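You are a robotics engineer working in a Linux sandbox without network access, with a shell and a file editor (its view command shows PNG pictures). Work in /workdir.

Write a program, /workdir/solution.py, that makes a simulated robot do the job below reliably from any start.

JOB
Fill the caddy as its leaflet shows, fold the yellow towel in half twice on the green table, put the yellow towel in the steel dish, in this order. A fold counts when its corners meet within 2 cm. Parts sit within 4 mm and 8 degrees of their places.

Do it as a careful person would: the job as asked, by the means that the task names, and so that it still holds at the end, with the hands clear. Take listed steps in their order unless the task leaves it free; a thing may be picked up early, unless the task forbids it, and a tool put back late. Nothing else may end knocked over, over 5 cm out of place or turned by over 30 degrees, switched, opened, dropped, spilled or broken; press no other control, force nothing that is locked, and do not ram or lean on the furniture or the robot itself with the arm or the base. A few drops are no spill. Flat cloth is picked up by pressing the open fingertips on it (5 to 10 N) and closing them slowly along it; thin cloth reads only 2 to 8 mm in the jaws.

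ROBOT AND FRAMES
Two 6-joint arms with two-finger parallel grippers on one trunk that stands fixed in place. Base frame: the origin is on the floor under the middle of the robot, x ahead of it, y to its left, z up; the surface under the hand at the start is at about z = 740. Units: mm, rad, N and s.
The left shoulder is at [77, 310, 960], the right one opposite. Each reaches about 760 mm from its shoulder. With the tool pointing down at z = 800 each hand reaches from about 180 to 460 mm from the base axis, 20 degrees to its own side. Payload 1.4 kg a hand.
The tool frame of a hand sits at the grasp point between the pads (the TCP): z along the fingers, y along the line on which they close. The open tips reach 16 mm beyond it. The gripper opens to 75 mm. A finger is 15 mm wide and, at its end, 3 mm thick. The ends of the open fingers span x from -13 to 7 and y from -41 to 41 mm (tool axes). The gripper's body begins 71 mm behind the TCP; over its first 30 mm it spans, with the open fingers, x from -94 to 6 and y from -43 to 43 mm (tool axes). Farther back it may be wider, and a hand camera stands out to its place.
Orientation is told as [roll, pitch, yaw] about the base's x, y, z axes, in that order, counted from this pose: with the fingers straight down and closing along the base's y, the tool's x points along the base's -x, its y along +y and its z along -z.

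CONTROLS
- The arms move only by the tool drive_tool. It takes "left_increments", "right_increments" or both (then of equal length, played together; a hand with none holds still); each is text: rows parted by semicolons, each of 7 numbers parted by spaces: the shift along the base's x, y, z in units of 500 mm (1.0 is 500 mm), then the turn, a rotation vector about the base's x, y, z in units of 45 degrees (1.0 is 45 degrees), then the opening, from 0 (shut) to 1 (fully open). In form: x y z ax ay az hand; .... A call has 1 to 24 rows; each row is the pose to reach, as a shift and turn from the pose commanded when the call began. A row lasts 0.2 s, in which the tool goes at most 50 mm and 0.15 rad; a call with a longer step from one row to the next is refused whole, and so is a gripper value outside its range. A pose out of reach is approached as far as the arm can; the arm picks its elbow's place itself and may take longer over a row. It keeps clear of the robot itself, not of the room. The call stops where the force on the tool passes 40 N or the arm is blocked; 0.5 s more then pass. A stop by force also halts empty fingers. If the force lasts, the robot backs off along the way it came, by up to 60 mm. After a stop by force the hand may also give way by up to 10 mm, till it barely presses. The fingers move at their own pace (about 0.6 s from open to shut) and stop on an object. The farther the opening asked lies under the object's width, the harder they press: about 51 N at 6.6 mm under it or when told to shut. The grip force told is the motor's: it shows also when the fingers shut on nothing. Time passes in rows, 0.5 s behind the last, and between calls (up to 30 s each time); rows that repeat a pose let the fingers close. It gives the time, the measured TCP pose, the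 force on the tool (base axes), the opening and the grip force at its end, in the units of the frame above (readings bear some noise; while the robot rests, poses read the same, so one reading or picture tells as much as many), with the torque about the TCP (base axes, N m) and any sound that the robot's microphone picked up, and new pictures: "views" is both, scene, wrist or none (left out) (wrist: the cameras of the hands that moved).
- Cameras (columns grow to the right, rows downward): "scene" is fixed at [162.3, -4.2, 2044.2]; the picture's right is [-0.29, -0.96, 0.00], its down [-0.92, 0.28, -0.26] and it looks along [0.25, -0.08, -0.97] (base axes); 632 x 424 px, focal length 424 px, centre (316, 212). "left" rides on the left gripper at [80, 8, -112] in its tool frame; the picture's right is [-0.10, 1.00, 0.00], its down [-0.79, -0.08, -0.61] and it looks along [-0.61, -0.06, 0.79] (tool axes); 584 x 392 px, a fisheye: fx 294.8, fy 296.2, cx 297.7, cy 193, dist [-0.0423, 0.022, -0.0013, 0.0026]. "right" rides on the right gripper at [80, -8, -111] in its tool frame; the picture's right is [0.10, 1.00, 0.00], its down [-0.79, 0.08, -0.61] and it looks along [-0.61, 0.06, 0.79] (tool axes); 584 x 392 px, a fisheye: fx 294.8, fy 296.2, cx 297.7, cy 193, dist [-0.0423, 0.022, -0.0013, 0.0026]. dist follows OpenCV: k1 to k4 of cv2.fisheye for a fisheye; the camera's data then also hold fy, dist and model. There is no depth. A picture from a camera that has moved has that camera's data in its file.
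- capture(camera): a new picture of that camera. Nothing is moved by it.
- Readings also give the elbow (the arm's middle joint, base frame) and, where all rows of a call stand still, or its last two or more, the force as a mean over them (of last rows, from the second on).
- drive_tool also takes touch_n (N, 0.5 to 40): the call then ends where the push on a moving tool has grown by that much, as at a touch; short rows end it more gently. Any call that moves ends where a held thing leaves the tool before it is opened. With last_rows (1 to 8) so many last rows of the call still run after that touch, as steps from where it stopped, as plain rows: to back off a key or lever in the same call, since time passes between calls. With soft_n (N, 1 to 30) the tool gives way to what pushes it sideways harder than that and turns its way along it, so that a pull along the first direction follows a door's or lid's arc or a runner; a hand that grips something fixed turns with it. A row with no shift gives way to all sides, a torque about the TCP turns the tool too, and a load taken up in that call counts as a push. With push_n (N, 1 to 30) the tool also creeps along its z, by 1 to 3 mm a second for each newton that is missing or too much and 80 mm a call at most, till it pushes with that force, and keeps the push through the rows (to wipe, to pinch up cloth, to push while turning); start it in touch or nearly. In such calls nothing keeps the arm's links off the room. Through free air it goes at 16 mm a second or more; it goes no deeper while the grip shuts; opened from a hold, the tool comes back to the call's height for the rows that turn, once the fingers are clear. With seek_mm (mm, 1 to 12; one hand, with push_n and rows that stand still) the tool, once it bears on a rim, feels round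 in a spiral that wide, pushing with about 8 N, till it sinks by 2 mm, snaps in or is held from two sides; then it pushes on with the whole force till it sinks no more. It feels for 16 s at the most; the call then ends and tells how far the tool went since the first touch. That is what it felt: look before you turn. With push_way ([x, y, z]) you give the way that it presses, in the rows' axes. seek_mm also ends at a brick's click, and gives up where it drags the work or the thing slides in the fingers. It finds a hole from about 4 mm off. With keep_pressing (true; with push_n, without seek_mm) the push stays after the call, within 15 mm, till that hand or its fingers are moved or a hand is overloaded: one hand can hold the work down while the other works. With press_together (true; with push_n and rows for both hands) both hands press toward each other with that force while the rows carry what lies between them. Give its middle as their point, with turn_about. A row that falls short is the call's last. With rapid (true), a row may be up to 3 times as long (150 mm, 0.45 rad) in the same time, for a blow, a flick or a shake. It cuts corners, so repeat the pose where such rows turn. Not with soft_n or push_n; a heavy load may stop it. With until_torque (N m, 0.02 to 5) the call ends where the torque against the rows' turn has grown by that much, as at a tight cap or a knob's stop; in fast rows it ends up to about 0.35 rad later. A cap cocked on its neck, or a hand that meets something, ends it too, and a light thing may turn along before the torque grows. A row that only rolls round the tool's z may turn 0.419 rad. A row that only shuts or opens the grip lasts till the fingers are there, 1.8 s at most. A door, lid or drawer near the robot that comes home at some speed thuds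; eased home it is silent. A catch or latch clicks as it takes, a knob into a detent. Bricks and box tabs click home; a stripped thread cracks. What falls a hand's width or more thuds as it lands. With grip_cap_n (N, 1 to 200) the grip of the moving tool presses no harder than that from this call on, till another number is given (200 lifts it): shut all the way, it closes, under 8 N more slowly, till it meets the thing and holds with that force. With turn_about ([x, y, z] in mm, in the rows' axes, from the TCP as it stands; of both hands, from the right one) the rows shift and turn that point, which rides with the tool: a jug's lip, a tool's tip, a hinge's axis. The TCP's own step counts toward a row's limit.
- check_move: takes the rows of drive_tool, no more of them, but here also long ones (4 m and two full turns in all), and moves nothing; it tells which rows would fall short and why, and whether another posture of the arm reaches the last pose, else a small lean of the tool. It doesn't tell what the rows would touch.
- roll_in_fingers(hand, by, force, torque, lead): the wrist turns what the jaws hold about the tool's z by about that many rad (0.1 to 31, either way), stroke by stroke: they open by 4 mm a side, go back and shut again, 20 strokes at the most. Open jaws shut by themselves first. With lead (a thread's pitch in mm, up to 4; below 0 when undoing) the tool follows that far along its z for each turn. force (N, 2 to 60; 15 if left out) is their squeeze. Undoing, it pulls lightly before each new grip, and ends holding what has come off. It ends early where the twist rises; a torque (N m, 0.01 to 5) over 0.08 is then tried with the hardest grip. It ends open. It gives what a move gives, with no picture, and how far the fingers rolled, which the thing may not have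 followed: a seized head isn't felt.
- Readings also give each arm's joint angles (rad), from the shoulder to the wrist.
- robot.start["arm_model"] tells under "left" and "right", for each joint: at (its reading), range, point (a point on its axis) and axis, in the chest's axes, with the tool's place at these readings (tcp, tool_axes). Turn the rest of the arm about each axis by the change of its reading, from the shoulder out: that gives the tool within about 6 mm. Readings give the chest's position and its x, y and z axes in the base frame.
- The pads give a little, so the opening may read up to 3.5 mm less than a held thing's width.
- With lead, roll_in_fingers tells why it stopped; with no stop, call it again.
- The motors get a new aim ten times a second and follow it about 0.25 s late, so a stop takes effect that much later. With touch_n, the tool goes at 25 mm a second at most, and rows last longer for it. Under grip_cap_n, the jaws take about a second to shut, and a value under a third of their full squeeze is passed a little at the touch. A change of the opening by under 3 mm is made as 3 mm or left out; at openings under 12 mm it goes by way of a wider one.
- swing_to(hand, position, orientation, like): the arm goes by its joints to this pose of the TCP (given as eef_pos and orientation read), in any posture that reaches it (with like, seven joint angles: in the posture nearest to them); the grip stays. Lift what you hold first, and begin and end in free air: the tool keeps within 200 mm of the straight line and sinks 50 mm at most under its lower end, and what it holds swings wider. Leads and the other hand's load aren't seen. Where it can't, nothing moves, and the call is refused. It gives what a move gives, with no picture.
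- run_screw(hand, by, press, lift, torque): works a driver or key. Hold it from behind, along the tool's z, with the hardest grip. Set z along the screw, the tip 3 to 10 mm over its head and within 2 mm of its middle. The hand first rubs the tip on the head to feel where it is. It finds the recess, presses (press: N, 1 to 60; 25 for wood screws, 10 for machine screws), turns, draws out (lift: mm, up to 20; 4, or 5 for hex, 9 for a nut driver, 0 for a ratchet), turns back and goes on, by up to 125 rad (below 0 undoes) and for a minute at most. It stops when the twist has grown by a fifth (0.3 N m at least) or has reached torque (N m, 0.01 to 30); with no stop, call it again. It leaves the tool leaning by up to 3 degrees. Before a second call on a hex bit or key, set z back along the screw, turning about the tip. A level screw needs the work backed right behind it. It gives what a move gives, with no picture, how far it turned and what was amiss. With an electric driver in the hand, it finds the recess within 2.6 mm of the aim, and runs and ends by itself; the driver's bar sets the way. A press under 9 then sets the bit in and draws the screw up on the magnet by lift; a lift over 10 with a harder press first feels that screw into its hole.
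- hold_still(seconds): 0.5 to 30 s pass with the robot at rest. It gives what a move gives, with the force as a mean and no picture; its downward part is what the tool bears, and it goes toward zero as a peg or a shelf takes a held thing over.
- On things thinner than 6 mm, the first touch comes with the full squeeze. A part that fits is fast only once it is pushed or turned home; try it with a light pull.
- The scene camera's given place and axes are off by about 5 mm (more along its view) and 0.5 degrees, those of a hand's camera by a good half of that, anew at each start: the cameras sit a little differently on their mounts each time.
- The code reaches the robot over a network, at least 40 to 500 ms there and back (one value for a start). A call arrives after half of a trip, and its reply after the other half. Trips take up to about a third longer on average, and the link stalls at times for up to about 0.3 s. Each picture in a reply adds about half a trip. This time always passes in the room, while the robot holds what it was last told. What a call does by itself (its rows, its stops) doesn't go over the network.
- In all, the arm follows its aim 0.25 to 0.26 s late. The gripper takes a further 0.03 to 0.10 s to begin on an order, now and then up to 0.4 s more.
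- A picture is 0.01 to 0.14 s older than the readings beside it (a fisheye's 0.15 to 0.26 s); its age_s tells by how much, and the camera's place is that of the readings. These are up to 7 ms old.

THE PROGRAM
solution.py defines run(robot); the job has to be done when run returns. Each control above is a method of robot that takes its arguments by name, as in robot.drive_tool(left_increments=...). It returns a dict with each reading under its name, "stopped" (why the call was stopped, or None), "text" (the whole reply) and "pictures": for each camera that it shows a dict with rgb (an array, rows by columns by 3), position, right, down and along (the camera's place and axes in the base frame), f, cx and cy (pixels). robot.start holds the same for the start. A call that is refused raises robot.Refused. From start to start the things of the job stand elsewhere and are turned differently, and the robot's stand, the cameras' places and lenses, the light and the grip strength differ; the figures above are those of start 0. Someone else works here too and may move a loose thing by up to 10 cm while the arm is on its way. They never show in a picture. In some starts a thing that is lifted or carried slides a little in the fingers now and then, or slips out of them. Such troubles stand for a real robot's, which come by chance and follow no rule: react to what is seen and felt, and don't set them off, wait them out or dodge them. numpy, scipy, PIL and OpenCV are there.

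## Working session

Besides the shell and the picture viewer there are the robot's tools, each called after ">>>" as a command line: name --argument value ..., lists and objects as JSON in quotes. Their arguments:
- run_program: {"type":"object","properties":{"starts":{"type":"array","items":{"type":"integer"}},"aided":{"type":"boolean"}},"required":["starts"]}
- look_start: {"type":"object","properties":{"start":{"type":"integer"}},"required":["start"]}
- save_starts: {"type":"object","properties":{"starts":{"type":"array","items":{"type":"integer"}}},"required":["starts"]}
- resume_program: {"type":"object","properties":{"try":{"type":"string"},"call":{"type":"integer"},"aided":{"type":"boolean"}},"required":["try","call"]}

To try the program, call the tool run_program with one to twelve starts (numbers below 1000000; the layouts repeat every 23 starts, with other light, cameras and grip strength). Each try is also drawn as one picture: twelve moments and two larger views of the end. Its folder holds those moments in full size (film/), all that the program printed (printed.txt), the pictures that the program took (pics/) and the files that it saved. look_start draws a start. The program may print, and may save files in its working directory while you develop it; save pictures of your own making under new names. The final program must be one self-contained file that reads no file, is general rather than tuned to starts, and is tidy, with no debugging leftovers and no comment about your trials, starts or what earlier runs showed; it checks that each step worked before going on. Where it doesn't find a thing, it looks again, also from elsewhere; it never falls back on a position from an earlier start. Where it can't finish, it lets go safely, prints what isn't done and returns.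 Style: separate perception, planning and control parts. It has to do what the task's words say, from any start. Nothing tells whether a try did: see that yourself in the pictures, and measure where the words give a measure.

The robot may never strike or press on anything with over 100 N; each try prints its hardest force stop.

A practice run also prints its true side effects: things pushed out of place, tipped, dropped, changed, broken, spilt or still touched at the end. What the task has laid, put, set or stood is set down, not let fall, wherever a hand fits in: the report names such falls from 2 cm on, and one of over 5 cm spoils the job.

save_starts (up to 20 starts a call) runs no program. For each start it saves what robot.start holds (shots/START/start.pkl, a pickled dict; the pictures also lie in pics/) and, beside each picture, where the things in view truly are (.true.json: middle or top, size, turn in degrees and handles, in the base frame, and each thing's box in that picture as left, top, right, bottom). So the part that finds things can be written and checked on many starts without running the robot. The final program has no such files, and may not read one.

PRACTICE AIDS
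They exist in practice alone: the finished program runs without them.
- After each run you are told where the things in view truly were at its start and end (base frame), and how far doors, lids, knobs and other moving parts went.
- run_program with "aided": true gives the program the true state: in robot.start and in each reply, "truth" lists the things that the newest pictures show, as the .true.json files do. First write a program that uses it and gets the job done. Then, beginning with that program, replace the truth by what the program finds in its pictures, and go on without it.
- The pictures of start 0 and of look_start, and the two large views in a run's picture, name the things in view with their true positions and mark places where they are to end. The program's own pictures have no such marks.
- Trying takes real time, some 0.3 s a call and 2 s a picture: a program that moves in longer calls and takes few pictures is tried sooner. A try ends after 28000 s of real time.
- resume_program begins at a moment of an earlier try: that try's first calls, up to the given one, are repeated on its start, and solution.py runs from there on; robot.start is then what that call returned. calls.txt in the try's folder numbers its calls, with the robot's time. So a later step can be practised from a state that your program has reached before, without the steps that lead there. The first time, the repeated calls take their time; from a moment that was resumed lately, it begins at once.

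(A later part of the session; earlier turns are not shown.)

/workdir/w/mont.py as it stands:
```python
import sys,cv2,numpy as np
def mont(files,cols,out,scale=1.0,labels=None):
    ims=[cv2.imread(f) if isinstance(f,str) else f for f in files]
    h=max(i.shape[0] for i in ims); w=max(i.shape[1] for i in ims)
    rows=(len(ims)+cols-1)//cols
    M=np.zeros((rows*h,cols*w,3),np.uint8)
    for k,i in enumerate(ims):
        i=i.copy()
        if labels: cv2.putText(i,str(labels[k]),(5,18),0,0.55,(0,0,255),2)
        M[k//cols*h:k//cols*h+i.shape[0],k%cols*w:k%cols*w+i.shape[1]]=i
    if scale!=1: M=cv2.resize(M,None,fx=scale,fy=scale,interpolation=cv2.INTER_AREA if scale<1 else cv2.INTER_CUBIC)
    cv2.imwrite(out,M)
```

```bash
cd /workdir; cat shots/1/pics/000_scene.true.json | head -c 3000; echo; python3 - <<'E'
import json,pickle,numpy as np
for s in range(40):
    T={}
    for c in ['scene','left','right']:
        for t in json.load(open(f'shots/{s}/pics/000_{c}.true.json'))['things']: T[t['name']]=t
    d=pickle.load(open(f'shots/{s}/start.pkl','rb'))
    g=lambda n:(lambda t:(np.round(t.get('top',t.get('centre',[0,0,0]))).astype(int).tolist(),t.get('yaw')))(T.get(n,{}))
    print(s,'cam',d['pictures']['scene']['position'].round().astype(int).tolist(),round(d['pictures']['scene']['f']),'L',np.round(d['left_eef_pos']).astype(int).tolist(),'R',np.round(d['right_eef_pos']).astype(int).tolist(),'tab',*g('green table'),'cad',*g('wooden caddy'),'dish',*g('steel dish'),'tow',g('yellow towel')[0],T['yellow towel']['lies_open'], len(T))
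E
```

```text
{"time_s": 0.0, "things": [{"name": "wooden caddy", "centre": [309.0, 180.0, 752.0], "size": [220.0, 112.0, 24.0], "yaw": -78.0, "tilt": 0, "foot_top_z": [740.0, 764.0], "box": [172, 244, 260, 306]}, {"name": "lather bowl", "centre": [487.0, 249.0, 761.0], "size": [58.0, 57.0, 42.0], "yaw": 110.0, "tilt": 0, "foot_top_z": [740.0, 782.0], "box": [177, 205, 198, 226]}, {"name": "lather brush", "centre": [465.0, -29.0, 785.0], "size": [34.0, 34.0, 91.0], "yaw": 94.0, "tilt": 0, "foot_top_z": [740.0, 831.0], "box": [279, 201, 291, 221]}, {"name": "wax stick", "centre": [561.0, 193.0, 768.0], "size": [22.0, 22.0, 56.0], "yaw": 100.0, "tilt": 0, "foot_top_z": [740.0, 796.0], "box": [202, 184, 212, 197]}, {"name": "aftershave flask", "centre": [567.0, 126.0, 785.0], "size": [36.0, 36.0, 90.0], "yaw": -138.0, "tilt": 0, "foot_top_z": [740.0, 830.0], "box": [222, 174, 237, 195]}, {"name": "talc shaker", "centre": [569.0, -48.0, 777.0], "size": [28.0, 28.0, 75.0], "yaw": -23.0, "tilt": 0, "foot_top_z": [740.0, 815.0], "box": [283, 169, 294, 187]}, {"name": "beard oil", "centre": [420.0, 159.0, 772.0], "size": [23.0, 23.0, 64.0], "yaw": 154.0, "tilt": 0, "foot_top_z": [740.0, 804.0], "box": [216, 228, 226, 241]}, {"name": "soap cake", "centre": [384.0, -2.0, 753.0], "size": [37.0, 37.0, 26.0], "yaw": -22.0, "tilt": 0, "foot_top_z": [740.0, 766.0], "box": [272, 235, 285, 250]}, {"name": "bowl lid", "centre": [522.0, 345.0, 753.0], "size": [59.0, 59.0, 26.0], "yaw": 145.0, "tilt": 0, "foot_top_z": [740.0, 766.0], "box": [146, 201, 167, 220]}, {"name": "yellow towel", "centre": [526.0, -230.0, 760.0], "corners": [[439.0, -214.0, 744.0], [591.0, -372.0, 743.0], [622.0, -217.0, 745.0], [515.0, -109.0, 749.0]], "top_z": 800.0, "own_corners": [[513.0, -151.0, 743.0], [453.0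, -301.0, 745.0], [591.0, -372.0, 743.0], [607.0, -180.0, 743.0]], "lies_open": 0.3, "box": [311, 161, 395, 218]}, {"name": "green table", "top": [560.0, -200.0, 740.0], "size": [1180.0, 700.0], "yaw": -90.0}, {"name": "steel dish", "top": [395.0, -585.0, 744.0], "size": [204.0, 274.0], "yaw": -90.0}, {"name": "steel dish", "centre": [395.0, -585.0, 755.0], "size": [215.0, 285.0, 30.0], "yaw": -90.0, "tilt": 0, "foot_top_z": [740.0, 770.0], "box": [434, 169, 526, 270]}, {"name": "label feeder", "centre": [441.0, 780.0, 777.0], "size": [120.0, 118.0, 75.0], "yaw": -90.0, "tilt": 0, "foot_top_z": [740.0, 815.0], "box": [0, 223, 26, 269]}]}
0 cam [162, -4, 2044] 424 L [268, 456, 959] R [311, -118, 960] tab [610, -150, 740] -90.0 cad [334, 148, 752] -96.0 dish [445, -535, 744] -90.0 tow [457, -196, 761] 0.32 12
1 cam [-127, -47, 2340] 582 L [277, 448, 1010] R [362, -224, 960] tab [560, -200, 740] -90.0 cad [309, 180, 752] -78.0 dish [395, -585, 755] -90.0 tow [526, -230, 760] 0.3 13
2 cam [107, 905, 1599] 419 L [335, 317, 961] R [272, -26, 960] tab [560, 0, 740] -90.0 cad [283, 381, 752] -86.0 dish [395, -385, 755] -90.0 tow [476, -36, 758] 0.36 12
3 cam [18, -110, 2034] 504 L [308, 375, 958] R [296, -260, 1012] tab [460, -250, 740] -90.0 cad [233, 109, 752] -90.0 dish [295, -635, 744] -90.0 tow [326, -301, 760] 0.34 13
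4 cam [-87, 714, 2061] 516 L [264, 457, 997] R [346, -189, 960] tab [560, -150, 740] -90.0 cad [289, 181, 752] -91.0 dish [395, -535, 755] -90.0 tow [442, -159, 757] 0.38 12
5 cam [68, 539, 1723] 396 L [293, 414, 983] R [321, -230, 1013] tab [560, -200, 740] -90.0 cad [375, 71, 752] -88.0 dish [395, -585, 755] -90.0 tow [443, -212, 761] 0.33 13
6 cam [46, 31, 2020] 430 L [251, 479, 1007] R [320, -91, 960] tab [510, -100, 740] -90.0 cad [261, 223, 752] -96.0 dish [345, -485, 744] -90.0 tow [405, -77, 761] 0.3 12
7 cam [-197, -1151, 1133] 450 L [281, 436, 986] R [352, -240, 960] tab [560, -200, 740] -90.0 cad [307, 35, 752] -90.0 dish [395, -585, 755] -90.0 tow [458, -186, 758] 0.37 13
8 cam [75, 123, 2020] 384 L [241, 486, 1021] R [268, -51, 960] tab [510, -100, 740] -90.0 cad [250, 231, 752] -95.0 dish [345, -485, 744] -90.0 tow [402, -67, 758] 0.35 12
9 cam [-263, 1216, 1309] 582 L [262, 466, 994] R [308, -126, 961] tab [460, -150, 740] -90.0 cad [217, 151, 752] -96.0 dish [295, -535, 744] -90.0 tow [411, -200, 761] 0.34 13
10 cam [35, -82, 2016] 492 L [233, 494, 1017] R [318, -100, 982] tab [560, -100, 740] -90.0 cad [291, 224, 752] -85.0 dish [395, -485, 744] -90.0 tow [428, -141, 760] 0.31 12
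11 cam [-332, 983, 2312] 582 L [322, 234, 1013] R [271, -44, 960] tab [610, -50, 740] -90.0 cad [340, 323, 752] -97.0 dish [445, -435, 744] -90.0 tow [465, -84, 759] 0.33 12
12 cam [-101, -1261, 1159] 442 L [289, 417, 959] R [343, -195, 964] tab [560, -250, 740] -90.0 cad [295, 86, 752] -86.0 dish [395, -635, 744] -90.0 tow [452, -309, 758] 0.33 13
13 cam [0, 1272, 1282] 582 L [270, 456, 959] R [300, -146, 960] tab [510, -150, 740] -90.0 cad [295, 181, 752] -94.0 dish [345, -535, 744] -90.0 tow [359, -212, 760] 0.35 13
14 cam [9, -425, 2004] 448 L [305, 135, 962] R [286, -171, 1018] tab [460, -150, 740] -90.0 cad [201, -19, 752] 96.0 dish [295, -535, 744] -90.0 tow [356, -201, 762] 0.31 13
15 cam [270, 658, 1763] 362 L [243, 484, 960] R [264, -77, 998] tab [560, -100, 740] -90.0 cad [374, 253, 752] -79.0 dish [395, -485, 744] -90.0 tow [436, -116, 759] 0.34 12
16 cam [-112, 1292, 1329] 582 L [229, 502, 1014] R [269, -52, 985] tab [610, -50, 740] -90.0 cad [343, 300, 752] -99.0 dish [445, -435, 744] -90.0 tow [498, -118, 758] 0.37 12
17 cam [143, 86, 2000] 362 L [293, 411, 961] R [325, -224, 962] tab [560, -250, 740] -90.0 cad [381, -35, 752] -87.0 dish [395, -635, 744] -90.0 tow [474, -293, 758] 0.34 13
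18 cam [-62, -1018, 1243] 459 L [224, 501, 1010] R [258, -81, 1002] tab [560, -50, 740] -90.0 cad [363, 275, 752] -94.0 dish [395, -435, 744] -90.0 tow [507, -69, 760] 0.33 12
19 cam [135, 280, 2010] 396 L [300, 257, 1002] R [271, -28, 960] tab [560, 0, 740] -90.0 cad [300, 267, 752] -77.0 dish [395, -385, 755] -90.0 tow [523, -22, 758] 0.35 12
20 cam [-252, -1599, 1988] 582 L [299, 147, 1014] R [318, -103, 960] tab [560, -150, 740] -90.0 cad [281, 131, 752] -91.0 dish [395, -535, 744] -90.0 tow [418, -132, 758] 0.35 12
21 cam [-63, 494, 1767] 410 L [266, 460, 1007] R [311, -122, 961] tab [560, -150, 740] -90.0 cad [292, 138, 752] -81.0 dish [395, -535, 744] -90.0 tow [463, -144, 759] 0.33 12
22 cam [50, 546, 1805] 400 L [258, 472, 960] R [250, -108, 1017] tab [560, -150, 740] -90.0 cad [292, 184, 752] -94.0 dish [395, -535, 744] -90.0 tow [501, -202, 758] 0.38 13
23 cam [-17, -878, 1688] 459 L [268, 457, 959] R [255, -96, 1009] tab [610, -150, 740] -90.0 cad [334, 149, 752] -96.0 dish [445, -535, 744] -90.0 tow [457, -196, 761] 0.32 12
24 cam [152, 102, 2041] 367 L [277, 448, 993] R [297, -153, 983] tab [0, 0, 0] None cad [309, 180, 752] -78.0 dish [395, -585, 744] -90.0 tow [526, -230, 760] 0.3 12
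25 cam [-104, 1029, 1906] 561 L [314, 237, 961] R [272, -13, 960] tab [560, 0, 740] -90.0 cad [284, 380, 752] -86.0 dish [395, -385, 755] -90.0 tow [476, -36, 758] 0.36 12
26 cam [-36, 1158, 1435] 582 L [309, 375, 958] R [327, -301, 992] tab [460, -250, 740] -90.0 cad [233, 109, 752] -90.0 dish [295, -635, 755] -90.0 tow [326, -301, 760] 0.34 13
27 cam [-147, -1159, 1069] 440 L [265, 458, 958] R [303, -140, 960] tab [560, -150, 740] -90.0 cad [289, 181, 752] -91.0 dish [395, -535, 744] -90.0 tow [442, -159, 757] 0.38 12
28 cam [175, -3, 2021] 365 L [292, 413, 986] R [322, -229, 981] tab [560, -200, 740] -90.0 cad [375, 71, 752] -88.0 dish [395, -585, 755] -90.0 tow [443, -212, 761] 0.33 13
29 cam [121, 1007, 1209] 506 L [248, 475, 1018] R [314, -112, 961] tab [510, -100, 740] -90.0 cad [261, 223, 752] -96.0 dish [345, -485, 755] -90.0 tow [405, -77, 761] 0.3 12
30 cam [69, 39, 2019] 423 L [280, 435, 959] R [352, -179, 960] tab [560, -200, 740] -90.0 cad [307, 35, 752] -90.0 dish [395, -585, 744] -90.0 tow [458, -186, 758] 0.37 13
31 cam [6, 838, 1507] 407 L [350, 183, 961] R [266, -62, 1000] tab [510, -100, 740] -90.0 cad [250, 231, 752] -95.0 dish [345, -485, 744] -90.0 tow [402, -67, 758] 0.35 13
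32 cam [-262, 1234, 1240] 582 L [261, 465, 959] R [305, -136, 961] tab [460, -150, 740] -90.0 cad [217, 151, 752] -96.0 dish [295, -535, 755] -90.0 tow [411, -200, 761] 0.34 13
33 cam [29, 812, 1536] 428 L [345, 191, 960] R [265, -65, 993] tab [560, -100, 740] -90.0 cad [291, 224, 752] -85.0 dish [395, -485, 744] -90.0 tow [428, -141, 760] 0.31 13
34 cam [30, 897, 2059] 525 L [269, 580, 962] R [271, -47, 960] tab [610, -50, 740] -90.0 cad [340, 323, 752] -97.0 dish [445, -435, 744] -90.0 tow [465, -84, 759] 0.33 12
35 cam [160, 475, 1867] 396 L [290, 418, 959] R [323, -226, 998] tab [560, -250, 740] -90.0 cad [295, 86, 752] -86.0 dish [395, -635, 744] -90.0 tow [452, -309, 758] 0.33 13
36 cam [168, 907, 1344] 507 L [320, 99, 961] R [311, -114, 960] tab [510, -150, 740] -90.0 cad [295, 181, 752] -94.0 dish [345, -535, 744] -90.0 tow [359, -212, 760] 0.35 13
37 cam [79, 796, 1568] 396 L [308, 126, 962] R [304, -139, 983] tab [460, -150, 740] -90.0 cad [201, -19, 752] 96.0 dish [295, -535, 744] -90.0 tow [356, -201, 762] 0.31 13
38 cam [186, 227, 1979] 374 L [243, 481, 1018] R [322, -88, 960] tab [560, -100, 740] -90.0 cad [374, 253, 752] -79.0 dish [395, -485, 744] -90.0 tow [436, -116, 759] 0.34 12
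39 cam [125, 669, 1808] 405 L [281, 571, 961] R [269, -43, 960] tab [610, -50, 740] -90.0 cad [343, 300, 752] -99.0 dish [445, -435, 744] -90.0 tow [498, -118, 758] 0.37 12
```

```bash
cd /workdir; cat > solution.py <<'E'
import time, os, pickle, numpy as np
def rows(d, n, g=1.0, rv=(0,0,0)):
    return "; ".join(" ".join(f"{v:.5f}" for v in list(np.array(d)*(i+1)/n/500)+list(np.array(rv)*(i+1)/n/(np.pi/4))+[g]) for i in range(n))
def run(robot):
    print(os.getcwd(), os.listdir('.'), [a for a in dir(robot) if not a.startswith('_')])
    log=[]
    def show(tag,r,t0):
        print(tag, 'real %.1f'%(time.time()-t0)); print(r['text']); print([k for k in r])
        log.append((tag,r))
    t0=time.time(); r=robot.drive_tool(left_increments=rows([0,-280,0],8), right_increments=rows([0,-100,60],8), views="both"); show('a',r,t0)
    t0=time.time(); r=robot.hold_still(seconds=5); show('hold',r,t0)
    t0=time.time(); r=robot.drive_tool(left_increments=rows([0,0,-60],4,rv=(0,0.3,0)), right_increments=rows([0,0,0],4,rv=(0,0.3,0)), views="wrist"); show('b',r,t0)
    t0=time.time(); r=robot.drive_tool(left_increments=rows([150,100,60],8,rv=(0,-0.7,0)), views="wrist"); show('c',r,t0)
    t0=time.time(); r=robot.check_move(left_increments=rows([400,0,0],4)); show('check',r,t0)
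    t0=time.time(); r=robot.capture(camera='right'); show('cap',r,t0)
    t0=time.time(); r=robot.drive_tool(left_increments=rows([0,0,0],4,g=0), views="wrist"); show('d',r,t0)
    pickle.dump(log,open('log.pkl','wb'))
E
```

```text
(no output)
```

>>> run_program --starts '[0]' --aided true

```text
start 0: the program ran to its end; ended at 14 s after 7 calls; force stops 0; side effects: none; picture: runs/003_start0/film.png
truly, at the start (base frame, mm): wooden caddy middle [334.0, 148.0, 752.0], turned -96.0 degrees; lather bowl middle [417.0, 372.0, 761.0], turned -16.0 degrees; lather brush middle [556.0, 194.0, 785.0], turned 5.0 degrees; wax stick middle [612.0, -77.0, 768.0], turned -128.0 degrees; aftershave flask middle [515.0, 263.0, 785.0], turned 12.0 degrees; talc shaker middle [639.0, 294.0, 777.0], turned -107.0 degrees; beard oil middle [645.0, 29.0, 772.0], turned 129.0 degrees; soap cake middle [424.0, -49.0, 753.0], turned 31.0 degrees; bowl lid middle [453.0, 175.0, 753.0], turned -81.0 degrees; yellow towel middle [457.0, -196.0, 761.0], its own corners [[446.0, -113.0, 746.0], [368.0, -255.0, 748.0], [489.0, -355.0, 743.0], [538.0, -161.0, 743.0]], 32% lying open; green table top [610.0, -150.0, 740.0], turned -90.0 degrees; steel dish top [445.0, -535.0, 744.0], turned -90.0 degrees
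truly, at the end (base frame, mm): wooden caddy middle [334.0, 148.0, 752.0], turned -96.0 degrees; lather bowl middle [417.0, 372.0, 761.0], turned -16.0 degrees; lather brush middle [556.0, 194.0, 785.0], turned 5.0 degrees; wax stick middle [612.0, -77.0, 768.0], turned -128.0 degrees; aftershave flask middle [515.0, 263.0, 785.0], turned 12.0 degrees; talc shaker middle [639.0, 294.0, 777.0], turned -107.0 degrees; beard oil middle [645.0, 29.0, 772.0], turned 129.0 degrees; soap cake middle [424.0, -49.0, 753.0], turned 31.0 degrees; bowl lid middle [453.0, 175.0, 753.0], turned -81.0 degrees; yellow towel middle [457.0, -196.0, 761.0], its own corners [[446.0, -113.0, 746.0], [368.0, -255.0, 748.0], [489.0, -355.0, 743.0], [538.0, -161.0, 743.0]], 32% lying open; green table top [610.0, -150.0, 740.0], turned -90.0 degrees; steel dish top [445.0, -535.0, 744.0], turned -90.0 degrees; steel dish middle [445.0, -535.0, 755.0], turned -90.0 degrees
ion: [0.005, 0.052, -0.002]
right_wrist_force: [-1.5, -0.4, 0.4]
right_ft_torque: [0.0, -0.03, -0.02]
right_grip_width: 75.1
right_finger_force: 0.0
right_joint angles: [0.258, 0.185, 0.0, 1.48, 1.527, 1.553, 0.26]
right_elbow: [125.9, -282.2, 1219.0]
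left joints allow a turn about the tool's z of: [2.269, -2.094]
chest position: [0.1, 0.1, 960.0]
chest axes: [[1.0, 0.0, 0.0], [0.0, 1.0, 0.0], [0.0, 0.0, 1.0]]
['stopped', 'text', 't', 'left_eef_pos', 'left_orientation', 'left_wrist_force', 'left_ft_torque', 'left_grip_width', 'left_finger_force', 'left_joint angles', 'left_elbow', 'right_eef_pos', 'right_orientation', 'right_wrist_force', 'right_ft_torque', 'right_grip_width', 'right_finger_force', 'right_joint angles', 'right_elbow', "left joints allow a turn about the tool's z of", 'chest position', 'chest axes', 'truth', 'pictures']
check real 0.4
left hand would fall short: row 2, 3, 4 (row 2: the arm can't take that pose from this posture; short by 5.0 mm and 0.0 rad; no clear posture reaches the last pose from here)
['stopped', 'text', 'left hand would fall short', 'truth', 'pictures']
cap real 1.2
taken
['stopped', 'text', 'taken', 'truth', 'pictures']
d real 2.4
t: 14.0
left_eef_pos: [417.5, 275.8, 988.9]
left_orientation: [0.016, -0.544, 0.0]
left_wrist_force: [0.3, 0.0, -1.1]
left_mean force: [0.03, -0.22, -0.41]
left_ft_torque: [-0.04, 0.0, 0.0]
left_grip_width: 0.0
left_finger_force: 36.9
left_joint angles: [0.087, 0.0, 0.0, 1.838, 0.763, 1.632, 0.075]
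left_elbow: [80.0, 297.9, 1223.8]
right_eef_pos: [311.4, -218.7, 1018.5]
right_orientation: [0.005, 0.052, -0.002]
right_wrist_force: [0.1, -0.3, 0.6]
right_mean force: [-0.81, 0.15, -0.44]
right_ft_torque: [-0.01, 0.0, 0.01]
right_grip_width: 75.1
right_finger_force: 0.0
right_joint angles: [0.258, 0.185, 0.0, 1.48, 1.527, 1.553, 0.26]
right_elbow: [125.9, -282.2, 1219.0]
left joints allow a turn about the tool's z of: [2.269, -2.094]
chest position: [0.1, 0.1, 960.0]
chest axes: [[1.0, 0.0, 0.0], [0.0, 1.0, 0.0], [0.0, 0.0, 1.0]]
['stopped', 'text', 't', 'left_eef_pos', 'left_orientation', 'left_wrist_force', 'left_mean force', 'left_ft_torque', 'left_grip_width', 'left_finger_force', 'left_joint angles', 'left_elbow', 'right_eef_pos', 'right_orientation', 'right_wrist_force', 'right_mean force', 'right_ft_torque', 'right_grip_width', 'right_finger_force', 'right_joint angles', 'right_elbow', "left joints allow a turn about the tool's z of", 'chest position', 'chest axes', 'truth', 'pictures']
```

```bash
cd /workdir; ls; ls -R tries 2>/dev/null | head -60
```

```text
pics
runs
shots
solution.py
start0
w
```

```bash
cd /workdir; ls -R runs/003_start0 | head -60; cat runs/003_start0/calls.txt; grep -v -e "^\['" -e chest -e elbow -e torque -e finger runs/003_start0/printed.txt | head -70; head -1 runs/003_start0/printed.txt
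```

```text
runs/003_start0:
calls.txt
film
film.png
log.pkl
pics
printed.txt
solution.py

runs/003_start0/film:
00_0s.png
01_0s.png
02_2s.png
03_2s.png
04_2s.png
05_8s.png
06_8s.png
07_14s.png
08_14s.png
09_14s.png
10_14s.png
11_14s.png

runs/003_start0/pics:
000_left.json
000_left.png
000_right.json
000_right.png
000_scene.json
000_scene.png
001_left.json
001_left.png
001_right.json
001_right.png
001_scene.json
001_scene.png
004_left.json
004_left.png
004_right.json
004_right.png
005_left.json
005_left.png
007_right.json
007_right.png
008_left.json
008_left.png
1 2.2 s drive_tool
2 8.1 s hold_still
3 9.2 s drive_tool
4 11.6 s drive_tool
5 11.9 s check_move
6 12.0 s capture
7 14.0 s drive_tool
/workdir/runs/003_start0 ['.link', 'solution.py', 'printed.txt', 'pics'] ['Refused', 'start']
a real 5.1
t: 2.2
left_eef_pos: [267.0, 174.8, 958.4]
left_orientation: [0.0, 0.005, 0.0]
left_wrist_force: [-2.4, 0.9, -1.1]
left_grip_width: 75.1
left_joint angles: [0.463, 0.04, 0.0, 1.871, 1.234, 1.569, 0.463]
right_eef_pos: [312.3, -218.0, 1017.0]
right_orientation: [-0.005, 0.011, 0.0]
right_wrist_force: [-0.1, -0.6, -1.1]
right_grip_width: 75.1
right_joint angles: [0.271, 0.155, 0.0, 1.513, 1.487, 1.573, 0.271]
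left joints allow a turn about the tool's z of: [2.618, -1.571]
right joints allow a turn about the tool's z of: [1.745, -2.443]
hold real 3.4
t: 8.1
left_eef_pos: [267.2, 174.6, 958.2]
left_orientation: [0.0, 0.005, 0.0]
left_wrist_force: [-0.8, 0.1, -1.1]
left_mean force: [-0.93, 0.54, -0.48]
left_grip_width: 75.1
left_joint angles: [0.463, 0.042, 0.0, 1.869, 1.234, 1.569, 0.463]
right_eef_pos: [312.0, -218.2, 1018.2]
right_orientation: [-0.005, 0.007, 0.0]
right_wrist_force: [-0.6, 0.3, -0.5]
right_mean force: [0.26, 0.51, -0.23]
right_grip_width: 75.1
right_joint angles: [0.271, 0.15, 0.0, 1.513, 1.487, 1.573, 0.271]
b real 3.5
t: 9.2
left_eef_pos: [266.4, 175.9, 930.1]
left_orientation: [0.019, 0.15, 0.002]
left_wrist_force: [-0.7, 0.6, -0.1]
left_grip_width: 75.1
left_joint angles: [0.433, 0.183, 0.0, 1.862, 1.241, 1.525, 0.429]
right_eef_pos: [311.1, -218.0, 1018.6]
right_orientation: [0.005, 0.054, 0.0]
right_wrist_force: [-0.6, -1.5, -1.7]
right_grip_width: 75.1
right_joint angles: [0.262, 0.185, 0.0, 1.48, 1.527, 1.553, 0.26]
right hand out of reach, approached as far as the arm can: row 2 (row 2: joint 4 at its end (1 is at the shoulder); short by 2.0 mm and 0.105 rad)
left joints allow a turn about the tool's z of: [2.618, -1.571]
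right joints allow a turn about the tool's z of: [1.745, -2.443]
c real 2.8
t: 11.6
left_eef_pos: [417.7, 275.1, 988.7]
left_orientation: [0.016, -0.543, 0.005]
left_wrist_force: [-2.7, -0.5, -2.7]
left_grip_width: 75.1
left_joint angles: [0.089, 0.002, 0.0, 1.836, 0.764, 1.635, 0.08]
right_eef_pos: [311.6, -218.5, 1018.4]
right_orientation: [0.005, 0.052, -0.002]
right_wrist_force: [-1.5, -0.4, 0.4]
right_grip_width: 75.1
right_joint angles: [0.258, 0.185, 0.0, 1.48, 1.527, 1.553, 0.26]
left joints allow a turn about the tool's z of: [2.269, -2.094]
check real 0.4
left hand would fall short: row 2, 3, 4 (row 2: the arm can't take that pose from this posture; short by 5.0 mm and 0.0 rad; no clear posture reaches the last pose from here)
cap real 1.2
taken
d real 2.4
t: 14.0
left_eef_pos: [417.5, 275.8, 988.9]
left_orientation: [0.016, -0.544, 0.0]
left_wrist_force: [0.3, 0.0, -1.1]
left_mean force: [0.03, -0.22, -0.41]
left_grip_width: 0.0
left_joint angles: [0.087, 0.0, 0.0, 1.838, 0.763, 1.632, 0.075]
right_eef_pos: [311.4, -218.7, 1018.5]
/workdir/runs/003_start0 ['.link', 'solution.py', 'printed.txt', 'pics'] ['Refused', 'start']
```

View /workdir/runs/003_start0/film.png

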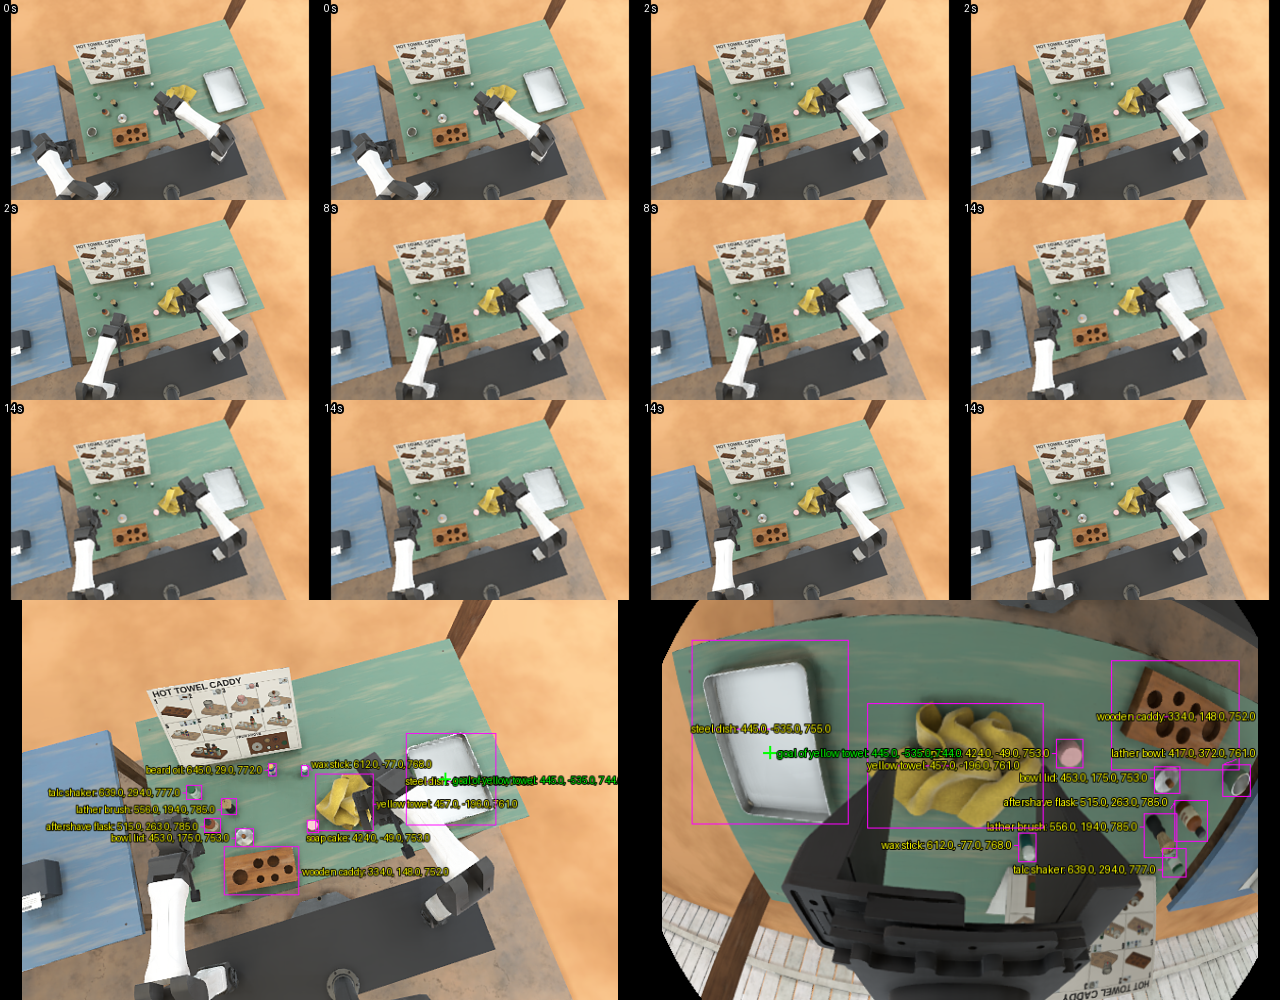

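```bash
cd /workdir; python3 -c "
import sys; sys.path.insert(0,'w')
from mont import *
p='runs/003_start0/pics/'
mont([p+'001_left.png',p+'004_left.png',p+'008_left.png',p+'007_right.png'],2,'w/a.png',scale=1.6)
"
```

```text
(no output)
```

View /workdir/w/a.png

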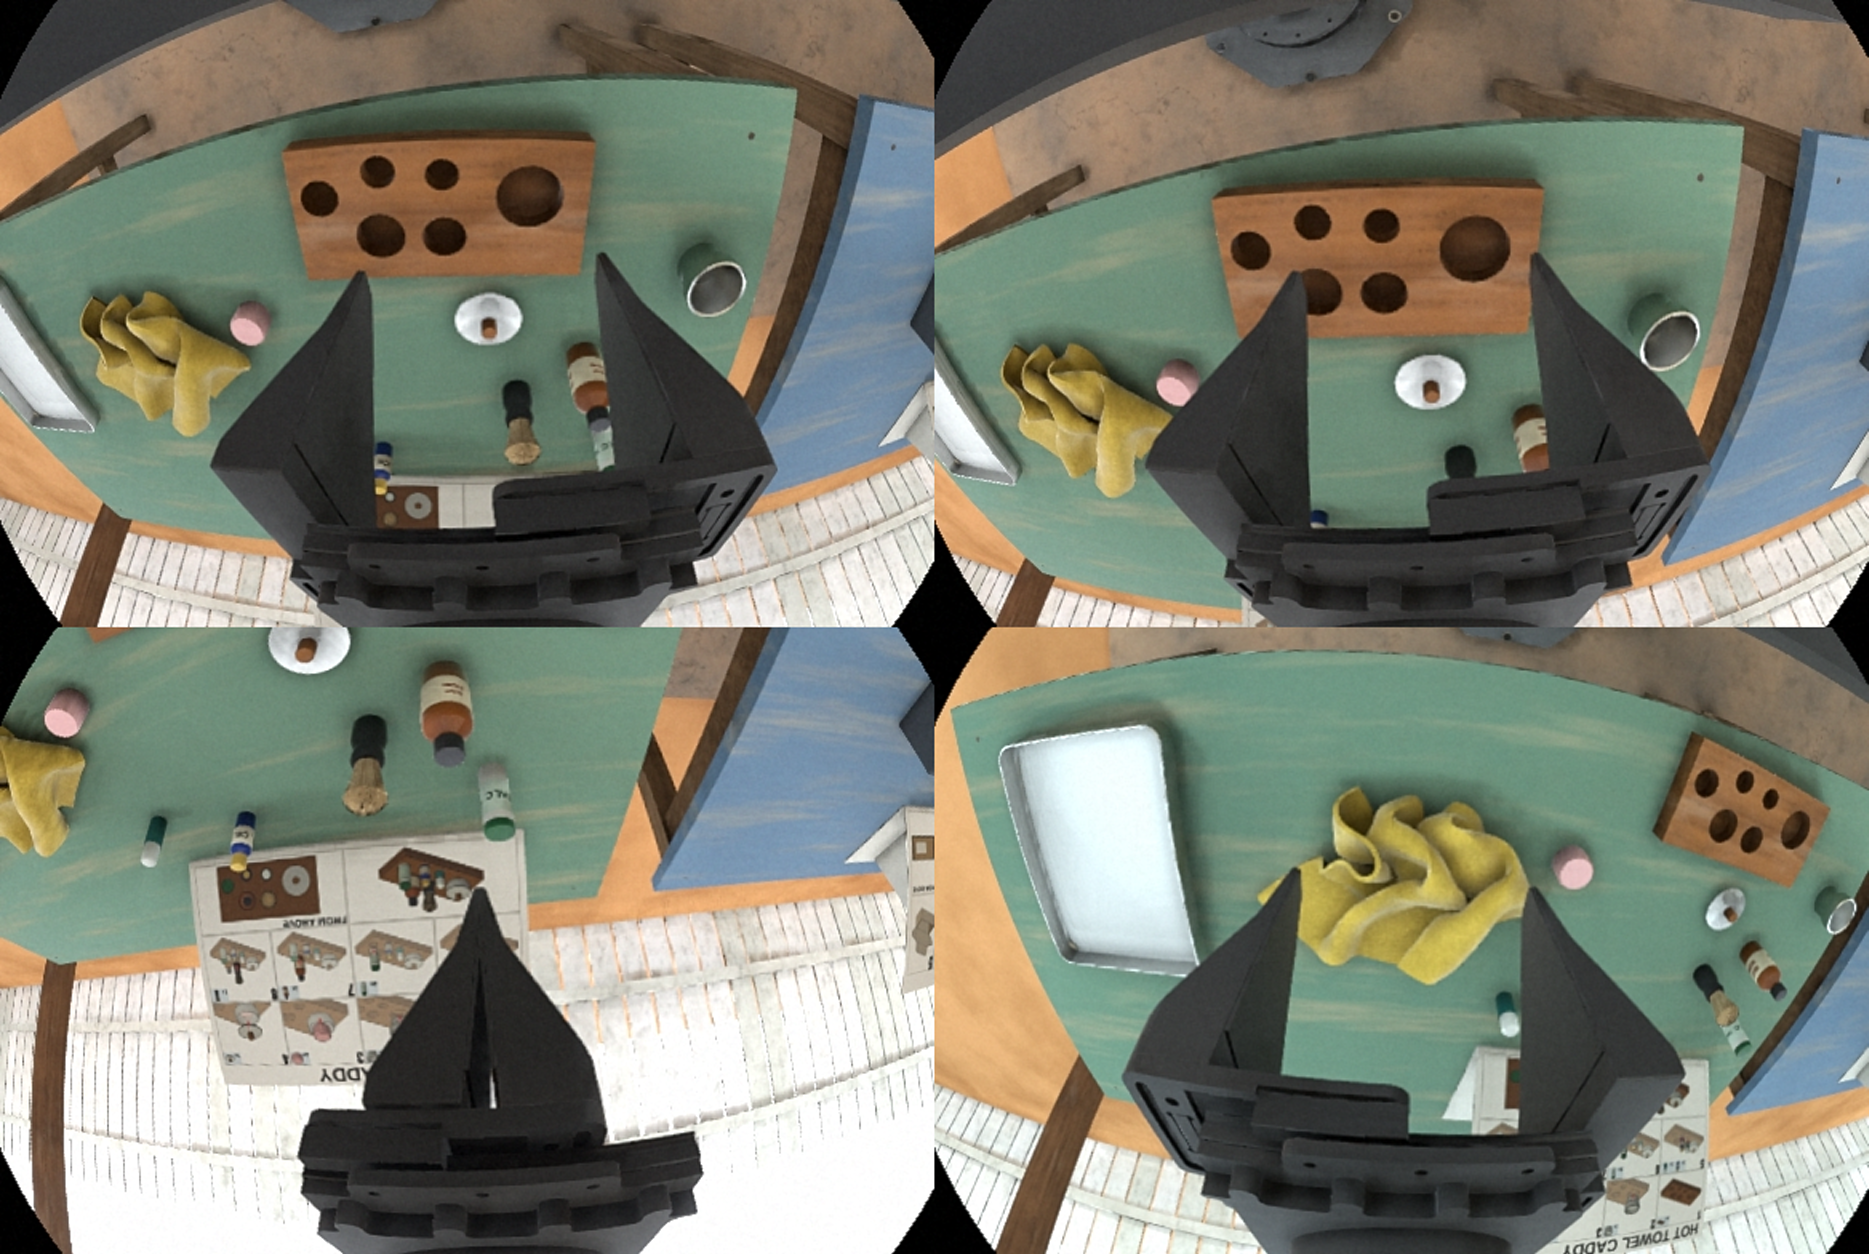

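```bash
cd /workdir; mkdir -p src; cat > w/kin0.py <<'E'
import pickle,numpy as np
from scipy.spatial.transform import Rotation as Rot
np.set_printoptions(precision=3,suppress=True,linewidth=160)
def fk(m,q):
    R=np.eye(3);p=np.zeros(3)
    for i in range(7):
        a=np.array(m['axis'][i]);
        if not a.any(): continue
        a=a/np.linalg.norm(a)
        Ri=Rot.from_rotvec(a*(q[i]-m['at'][i])).as_matrix(); c=np.array(m['point'][i])
        p=p+R@(c-Ri@c); R=R@Ri
    return R@np.array(m['tcp'])+p, R@np.array(m['tool_axes']).T
R0=np.diag([-1.,1,-1])
st=pickle.load(open('shots/0/start.pkl','rb'))
log=pickle.load(open('runs/003_start0/log.pkl','rb'))
for tag,r in [('s',st)]+log:
    if 't' not in r: continue
    for s in ['left','right']:
        p,R=fk(st['arm_model'][s],r[s+'_joint angles'])
        Rr=Rot.from_euler('xyz',r[s+'_orientation']).as_matrix()@R0
        o=''
        if s in r['pictures']:
            P=r['pictures'][s]; Rc=np.array([P['right'],P['down'],P['along']]).T
            o=(Rr.T@(P['position']-r[s+'_eef_pos']), (Rr.T@Rc).ravel())
        print(tag,s,p+r['chest position']-r[s+'_eef_pos'],Rot.from_matrix(R@Rr.T).as_rotvec(),*o)
# zero-pose geometry
for n in [0,1,2,7]:
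  st=pickle.load(open(f'shots/{n}/start.pkl','rb'))
  for s in ['left','right']:
    m=st['arm_model'][s]; q=[0,0,0,np.pi/2,np.pi/2,np.pi/2,0]
    R=np.eye(3);p=np.zeros(3); out=[]
    for i in range(7):
        a=np.array(m['axis'][i]);
        if not a.any(): continue
        a=a/np.linalg.norm(a);c=np.array(m['point'][i])
        out.append((np.round(R@c+p,1).tolist(),np.round(R@a,2).tolist()))
        Ri=Rot.from_rotvec(a*(q[i]-m['at'][i])).as_matrix(); 
        p=p+R@(c-Ri@c); R=R@Ri
    if n<2: print(s,out,(R@np.array(m['tcp'])+p).round(1), (R@np.array(m['tool_axes']).T).round(3).ravel())
    P=st['pictures'][s];Rr=Rot.from_euler('xyz',st[s+'_orientation']).as_matrix()@R0;Rc=np.array([P['right'],P['down'],P['along']]).T
    print(n,s,Rr.T@(P['position']-st[s+'_eef_pos']), (Rr.T@Rc).ravel(),P['f'],P['fy'],P['cx'],P['cy'],P['dist'],P['rgb'].shape, st['chest position'])
E
python3 w/kin0.py
```

```text
s left [ 0.272  0.226 -0.229] [-0.001 -0.    -0.001] [  79.394    8.875 -111.228] [-0.098 -0.787 -0.609  0.995 -0.077 -0.059 -0.    -0.612  0.791]
s right [0.255 0.247 0.472] [ 0.    -0.002  0.   ] [  79.393   -7.132 -110.854] [ 0.098 -0.786 -0.61   0.995  0.077  0.061 -0.001 -0.613  0.79 ]
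a left [ 0.066 -0.38   0.03 ] [ 0.    -0.001  0.   ] [  79.956    8.7   -111.002] [-0.096 -0.787 -0.61   0.995 -0.077 -0.058 -0.001 -0.613  0.79 ]
a right [-0.145 -0.028  0.065] [-0.001  0.001  0.   ] [  79.127   -7.356 -111.101] [ 0.098 -0.787 -0.609  0.995  0.078  0.06  -0.    -0.612  0.791]
hold left [ 0.338 -0.416  0.209] [ 0.    -0.001  0.   ]
hold right [-0.123  0.095  0.088] [0.001 0.001 0.   ]
b left [ 0.05   0.218 -0.071] [-0.     0.    -0.001] [  79.408    8.837 -111.135] [-0.097 -0.787 -0.609  0.995 -0.077 -0.059 -0.001 -0.612  0.791]
b right [-0.169  0.134 -0.012] [-0.001 -0.001  0.002] [  79.7     -7.546 -110.899] [ 0.099 -0.786 -0.61   0.995  0.078  0.06  -0.    -0.613  0.79 ]
c left [ 0.022  0.208 -0.194] [ 0.     0.    -0.001] [  79.725    8.598 -110.597] [-0.097 -0.787 -0.61   0.995 -0.077 -0.058 -0.001 -0.612  0.791]
c right [-0.343 -0.37   0.188] [-0.001  0.001 -0.   ]
d left [-0.062 -0.028 -0.323] [0.    0.001 0.001] [  79.951    8.573 -110.763] [-0.096 -0.787 -0.61   0.995 -0.077 -0.058 -0.002 -0.613  0.79 ]
d right [-0.143 -0.17   0.088] [-0.001  0.001 -0.   ]
left [([60.0, 300.0, -40.9], [0.0, 0.0, -1.0]), ([80.0, 300.0, 0.0], [0.0, 1.0, 0.0]), ([79.9, 300.0, 264.0], [0.0, 1.0, -0.0]), ([325.0, 299.9, 324.0], [0.0, 1.0, 0.0]), ([364.5, 300.0, 250.0], [1.0, -0.0, -0.0]), ([325.0, 300.0, 214.7], [0.0, -0.0, 1.0])] [281.  299.9  83.7] [-1. -0. -0.  0.  1.  0.  0.  0. -1.]
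0 left [  79.394    8.875 -111.228] [-0.098 -0.787 -0.609  0.995 -0.077 -0.059 -0.    -0.612  0.791] 294.8 296.2 297.7 193.0 [-0.042  0.022 -0.001  0.003] (392, 584, 3) [0.1, 0.1, 960.0]
right [([60.0, -300.0, -40.9], [0.0, 0.0, 1.0]), ([80.0, -299.9, 0.0], [-0.0, 1.0, 0.0]), ([80.0, -300.0, 264.0], [-0.0, 1.0, 0.0]), ([325.0, -300.0, 324.0], [-0.0, 1.0, -0.0]), ([364.5, -300.0, 250.0], [-1.0, -0.0, 0.0]), ([325.0, -300.0, 214.7], [-0.0, -0.0, -1.0])] [ 280.9 -300.    83.7] [-1. -0. -0. -0.  1. -0.  0. -0. -1.]
0 right [  79.393   -7.132 -110.854] [ 0.098 -0.786 -0.61   0.995  0.077  0.061 -0.001 -0.613  0.79 ] 294.8 296.2 297.7 193.0 [-0.042  0.022 -0.001  0.003] (392, 584, 3) [0.1, 0.1, 960.0]
left [([60.0, 300.0, -40.9], [0.0, 0.0, -1.0]), ([80.0, 299.9, 0.0], [-0.0, 1.0, 0.0]), ([80.0, 300.0, 264.0], [-0.0, 1.0, -0.0]), ([325.0, 300.0, 324.0], [-0.0, 1.0, 0.0]), ([364.5, 300.0, 250.0], [1.0, 0.0, 0.0]), ([325.1, 300.0, 214.7], [-0.0, 0.0, 1.0])] [281.  299.9  83.7] [-1. -0.  0. -0.  1. -0. -0. -0. -1.]
1 left [  79.867    8.576 -110.977] [-0.097 -0.787 -0.61   0.995 -0.077 -0.059 -0.001 -0.613  0.79 ] 294.8 296.2 297.7 193.0 [-0.042  0.022 -0.001  0.003] (392, 584, 3) [-0.0, 0.1, 960.0]
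right [([60.0, -300.0, -40.9], [0.0, 0.0, 1.0]), ([80.0, -299.9, 0.0], [-0.0, 1.0, 0.0]), ([80.0, -300.0, 264.0], [-0.0, 1.0, 0.0]), ([325.1, -300.0, 324.0], [-0.0, 1.0, 0.0]), ([364.5, -300.0, 250.0], [-1.0, -0.0, 0.0]), ([325.0, -300.0, 214.7], [-0.0, 0.0, -1.0])] [ 281.  -300.    83.8] [-1.  0. -0.  0.  1.  0.  0.  0. -1.]
1 right [  79.322   -7.345 -111.08 ] [ 0.097 -0.786 -0.61   0.995  0.075  0.061 -0.002 -0.613  0.79 ] 294.8 296.2 297.7 193.0 [-0.042  0.022 -0.001  0.003] (392, 584, 3) [-0.0, 0.1, 960.0]
2 left [  80.983    8.574 -110.644] [-0.097 -0.787 -0.609  0.995 -0.076 -0.061  0.001 -0.612  0.791] 294.8 296.2 297.7 193.0 [-0.042  0.022 -0.001  0.003] (392, 584, 3) [-0.1, 0.1, 960.1]
2 right [  80.005   -6.6   -110.647] [ 0.097 -0.787 -0.609  0.995  0.078  0.058  0.001 -0.612  0.791] 294.8 296.2 297.7 193.0 [-0.042  0.022 -0.001  0.003] (392, 584, 3) [-0.1, 0.1, 960.1]
7 left [  80.566    7.223 -111.471] [-0.097 -0.788 -0.609  0.995 -0.077 -0.059  0.    -0.611  0.791] 294.8 296.2 297.7 193.0 [-0.042  0.022 -0.001  0.003] (392, 584, 3) [-0.1, 0.0, 959.9]
7 right [  80.633   -8.167 -110.984] [ 0.097 -0.788 -0.608  0.995  0.076  0.06  -0.001 -0.611  0.792] 294.8 296.2 297.7 193.0 [-0.042  0.022 -0.001  0.003] (392, 584, 3) [-0.1, 0.0, 959.9]
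```

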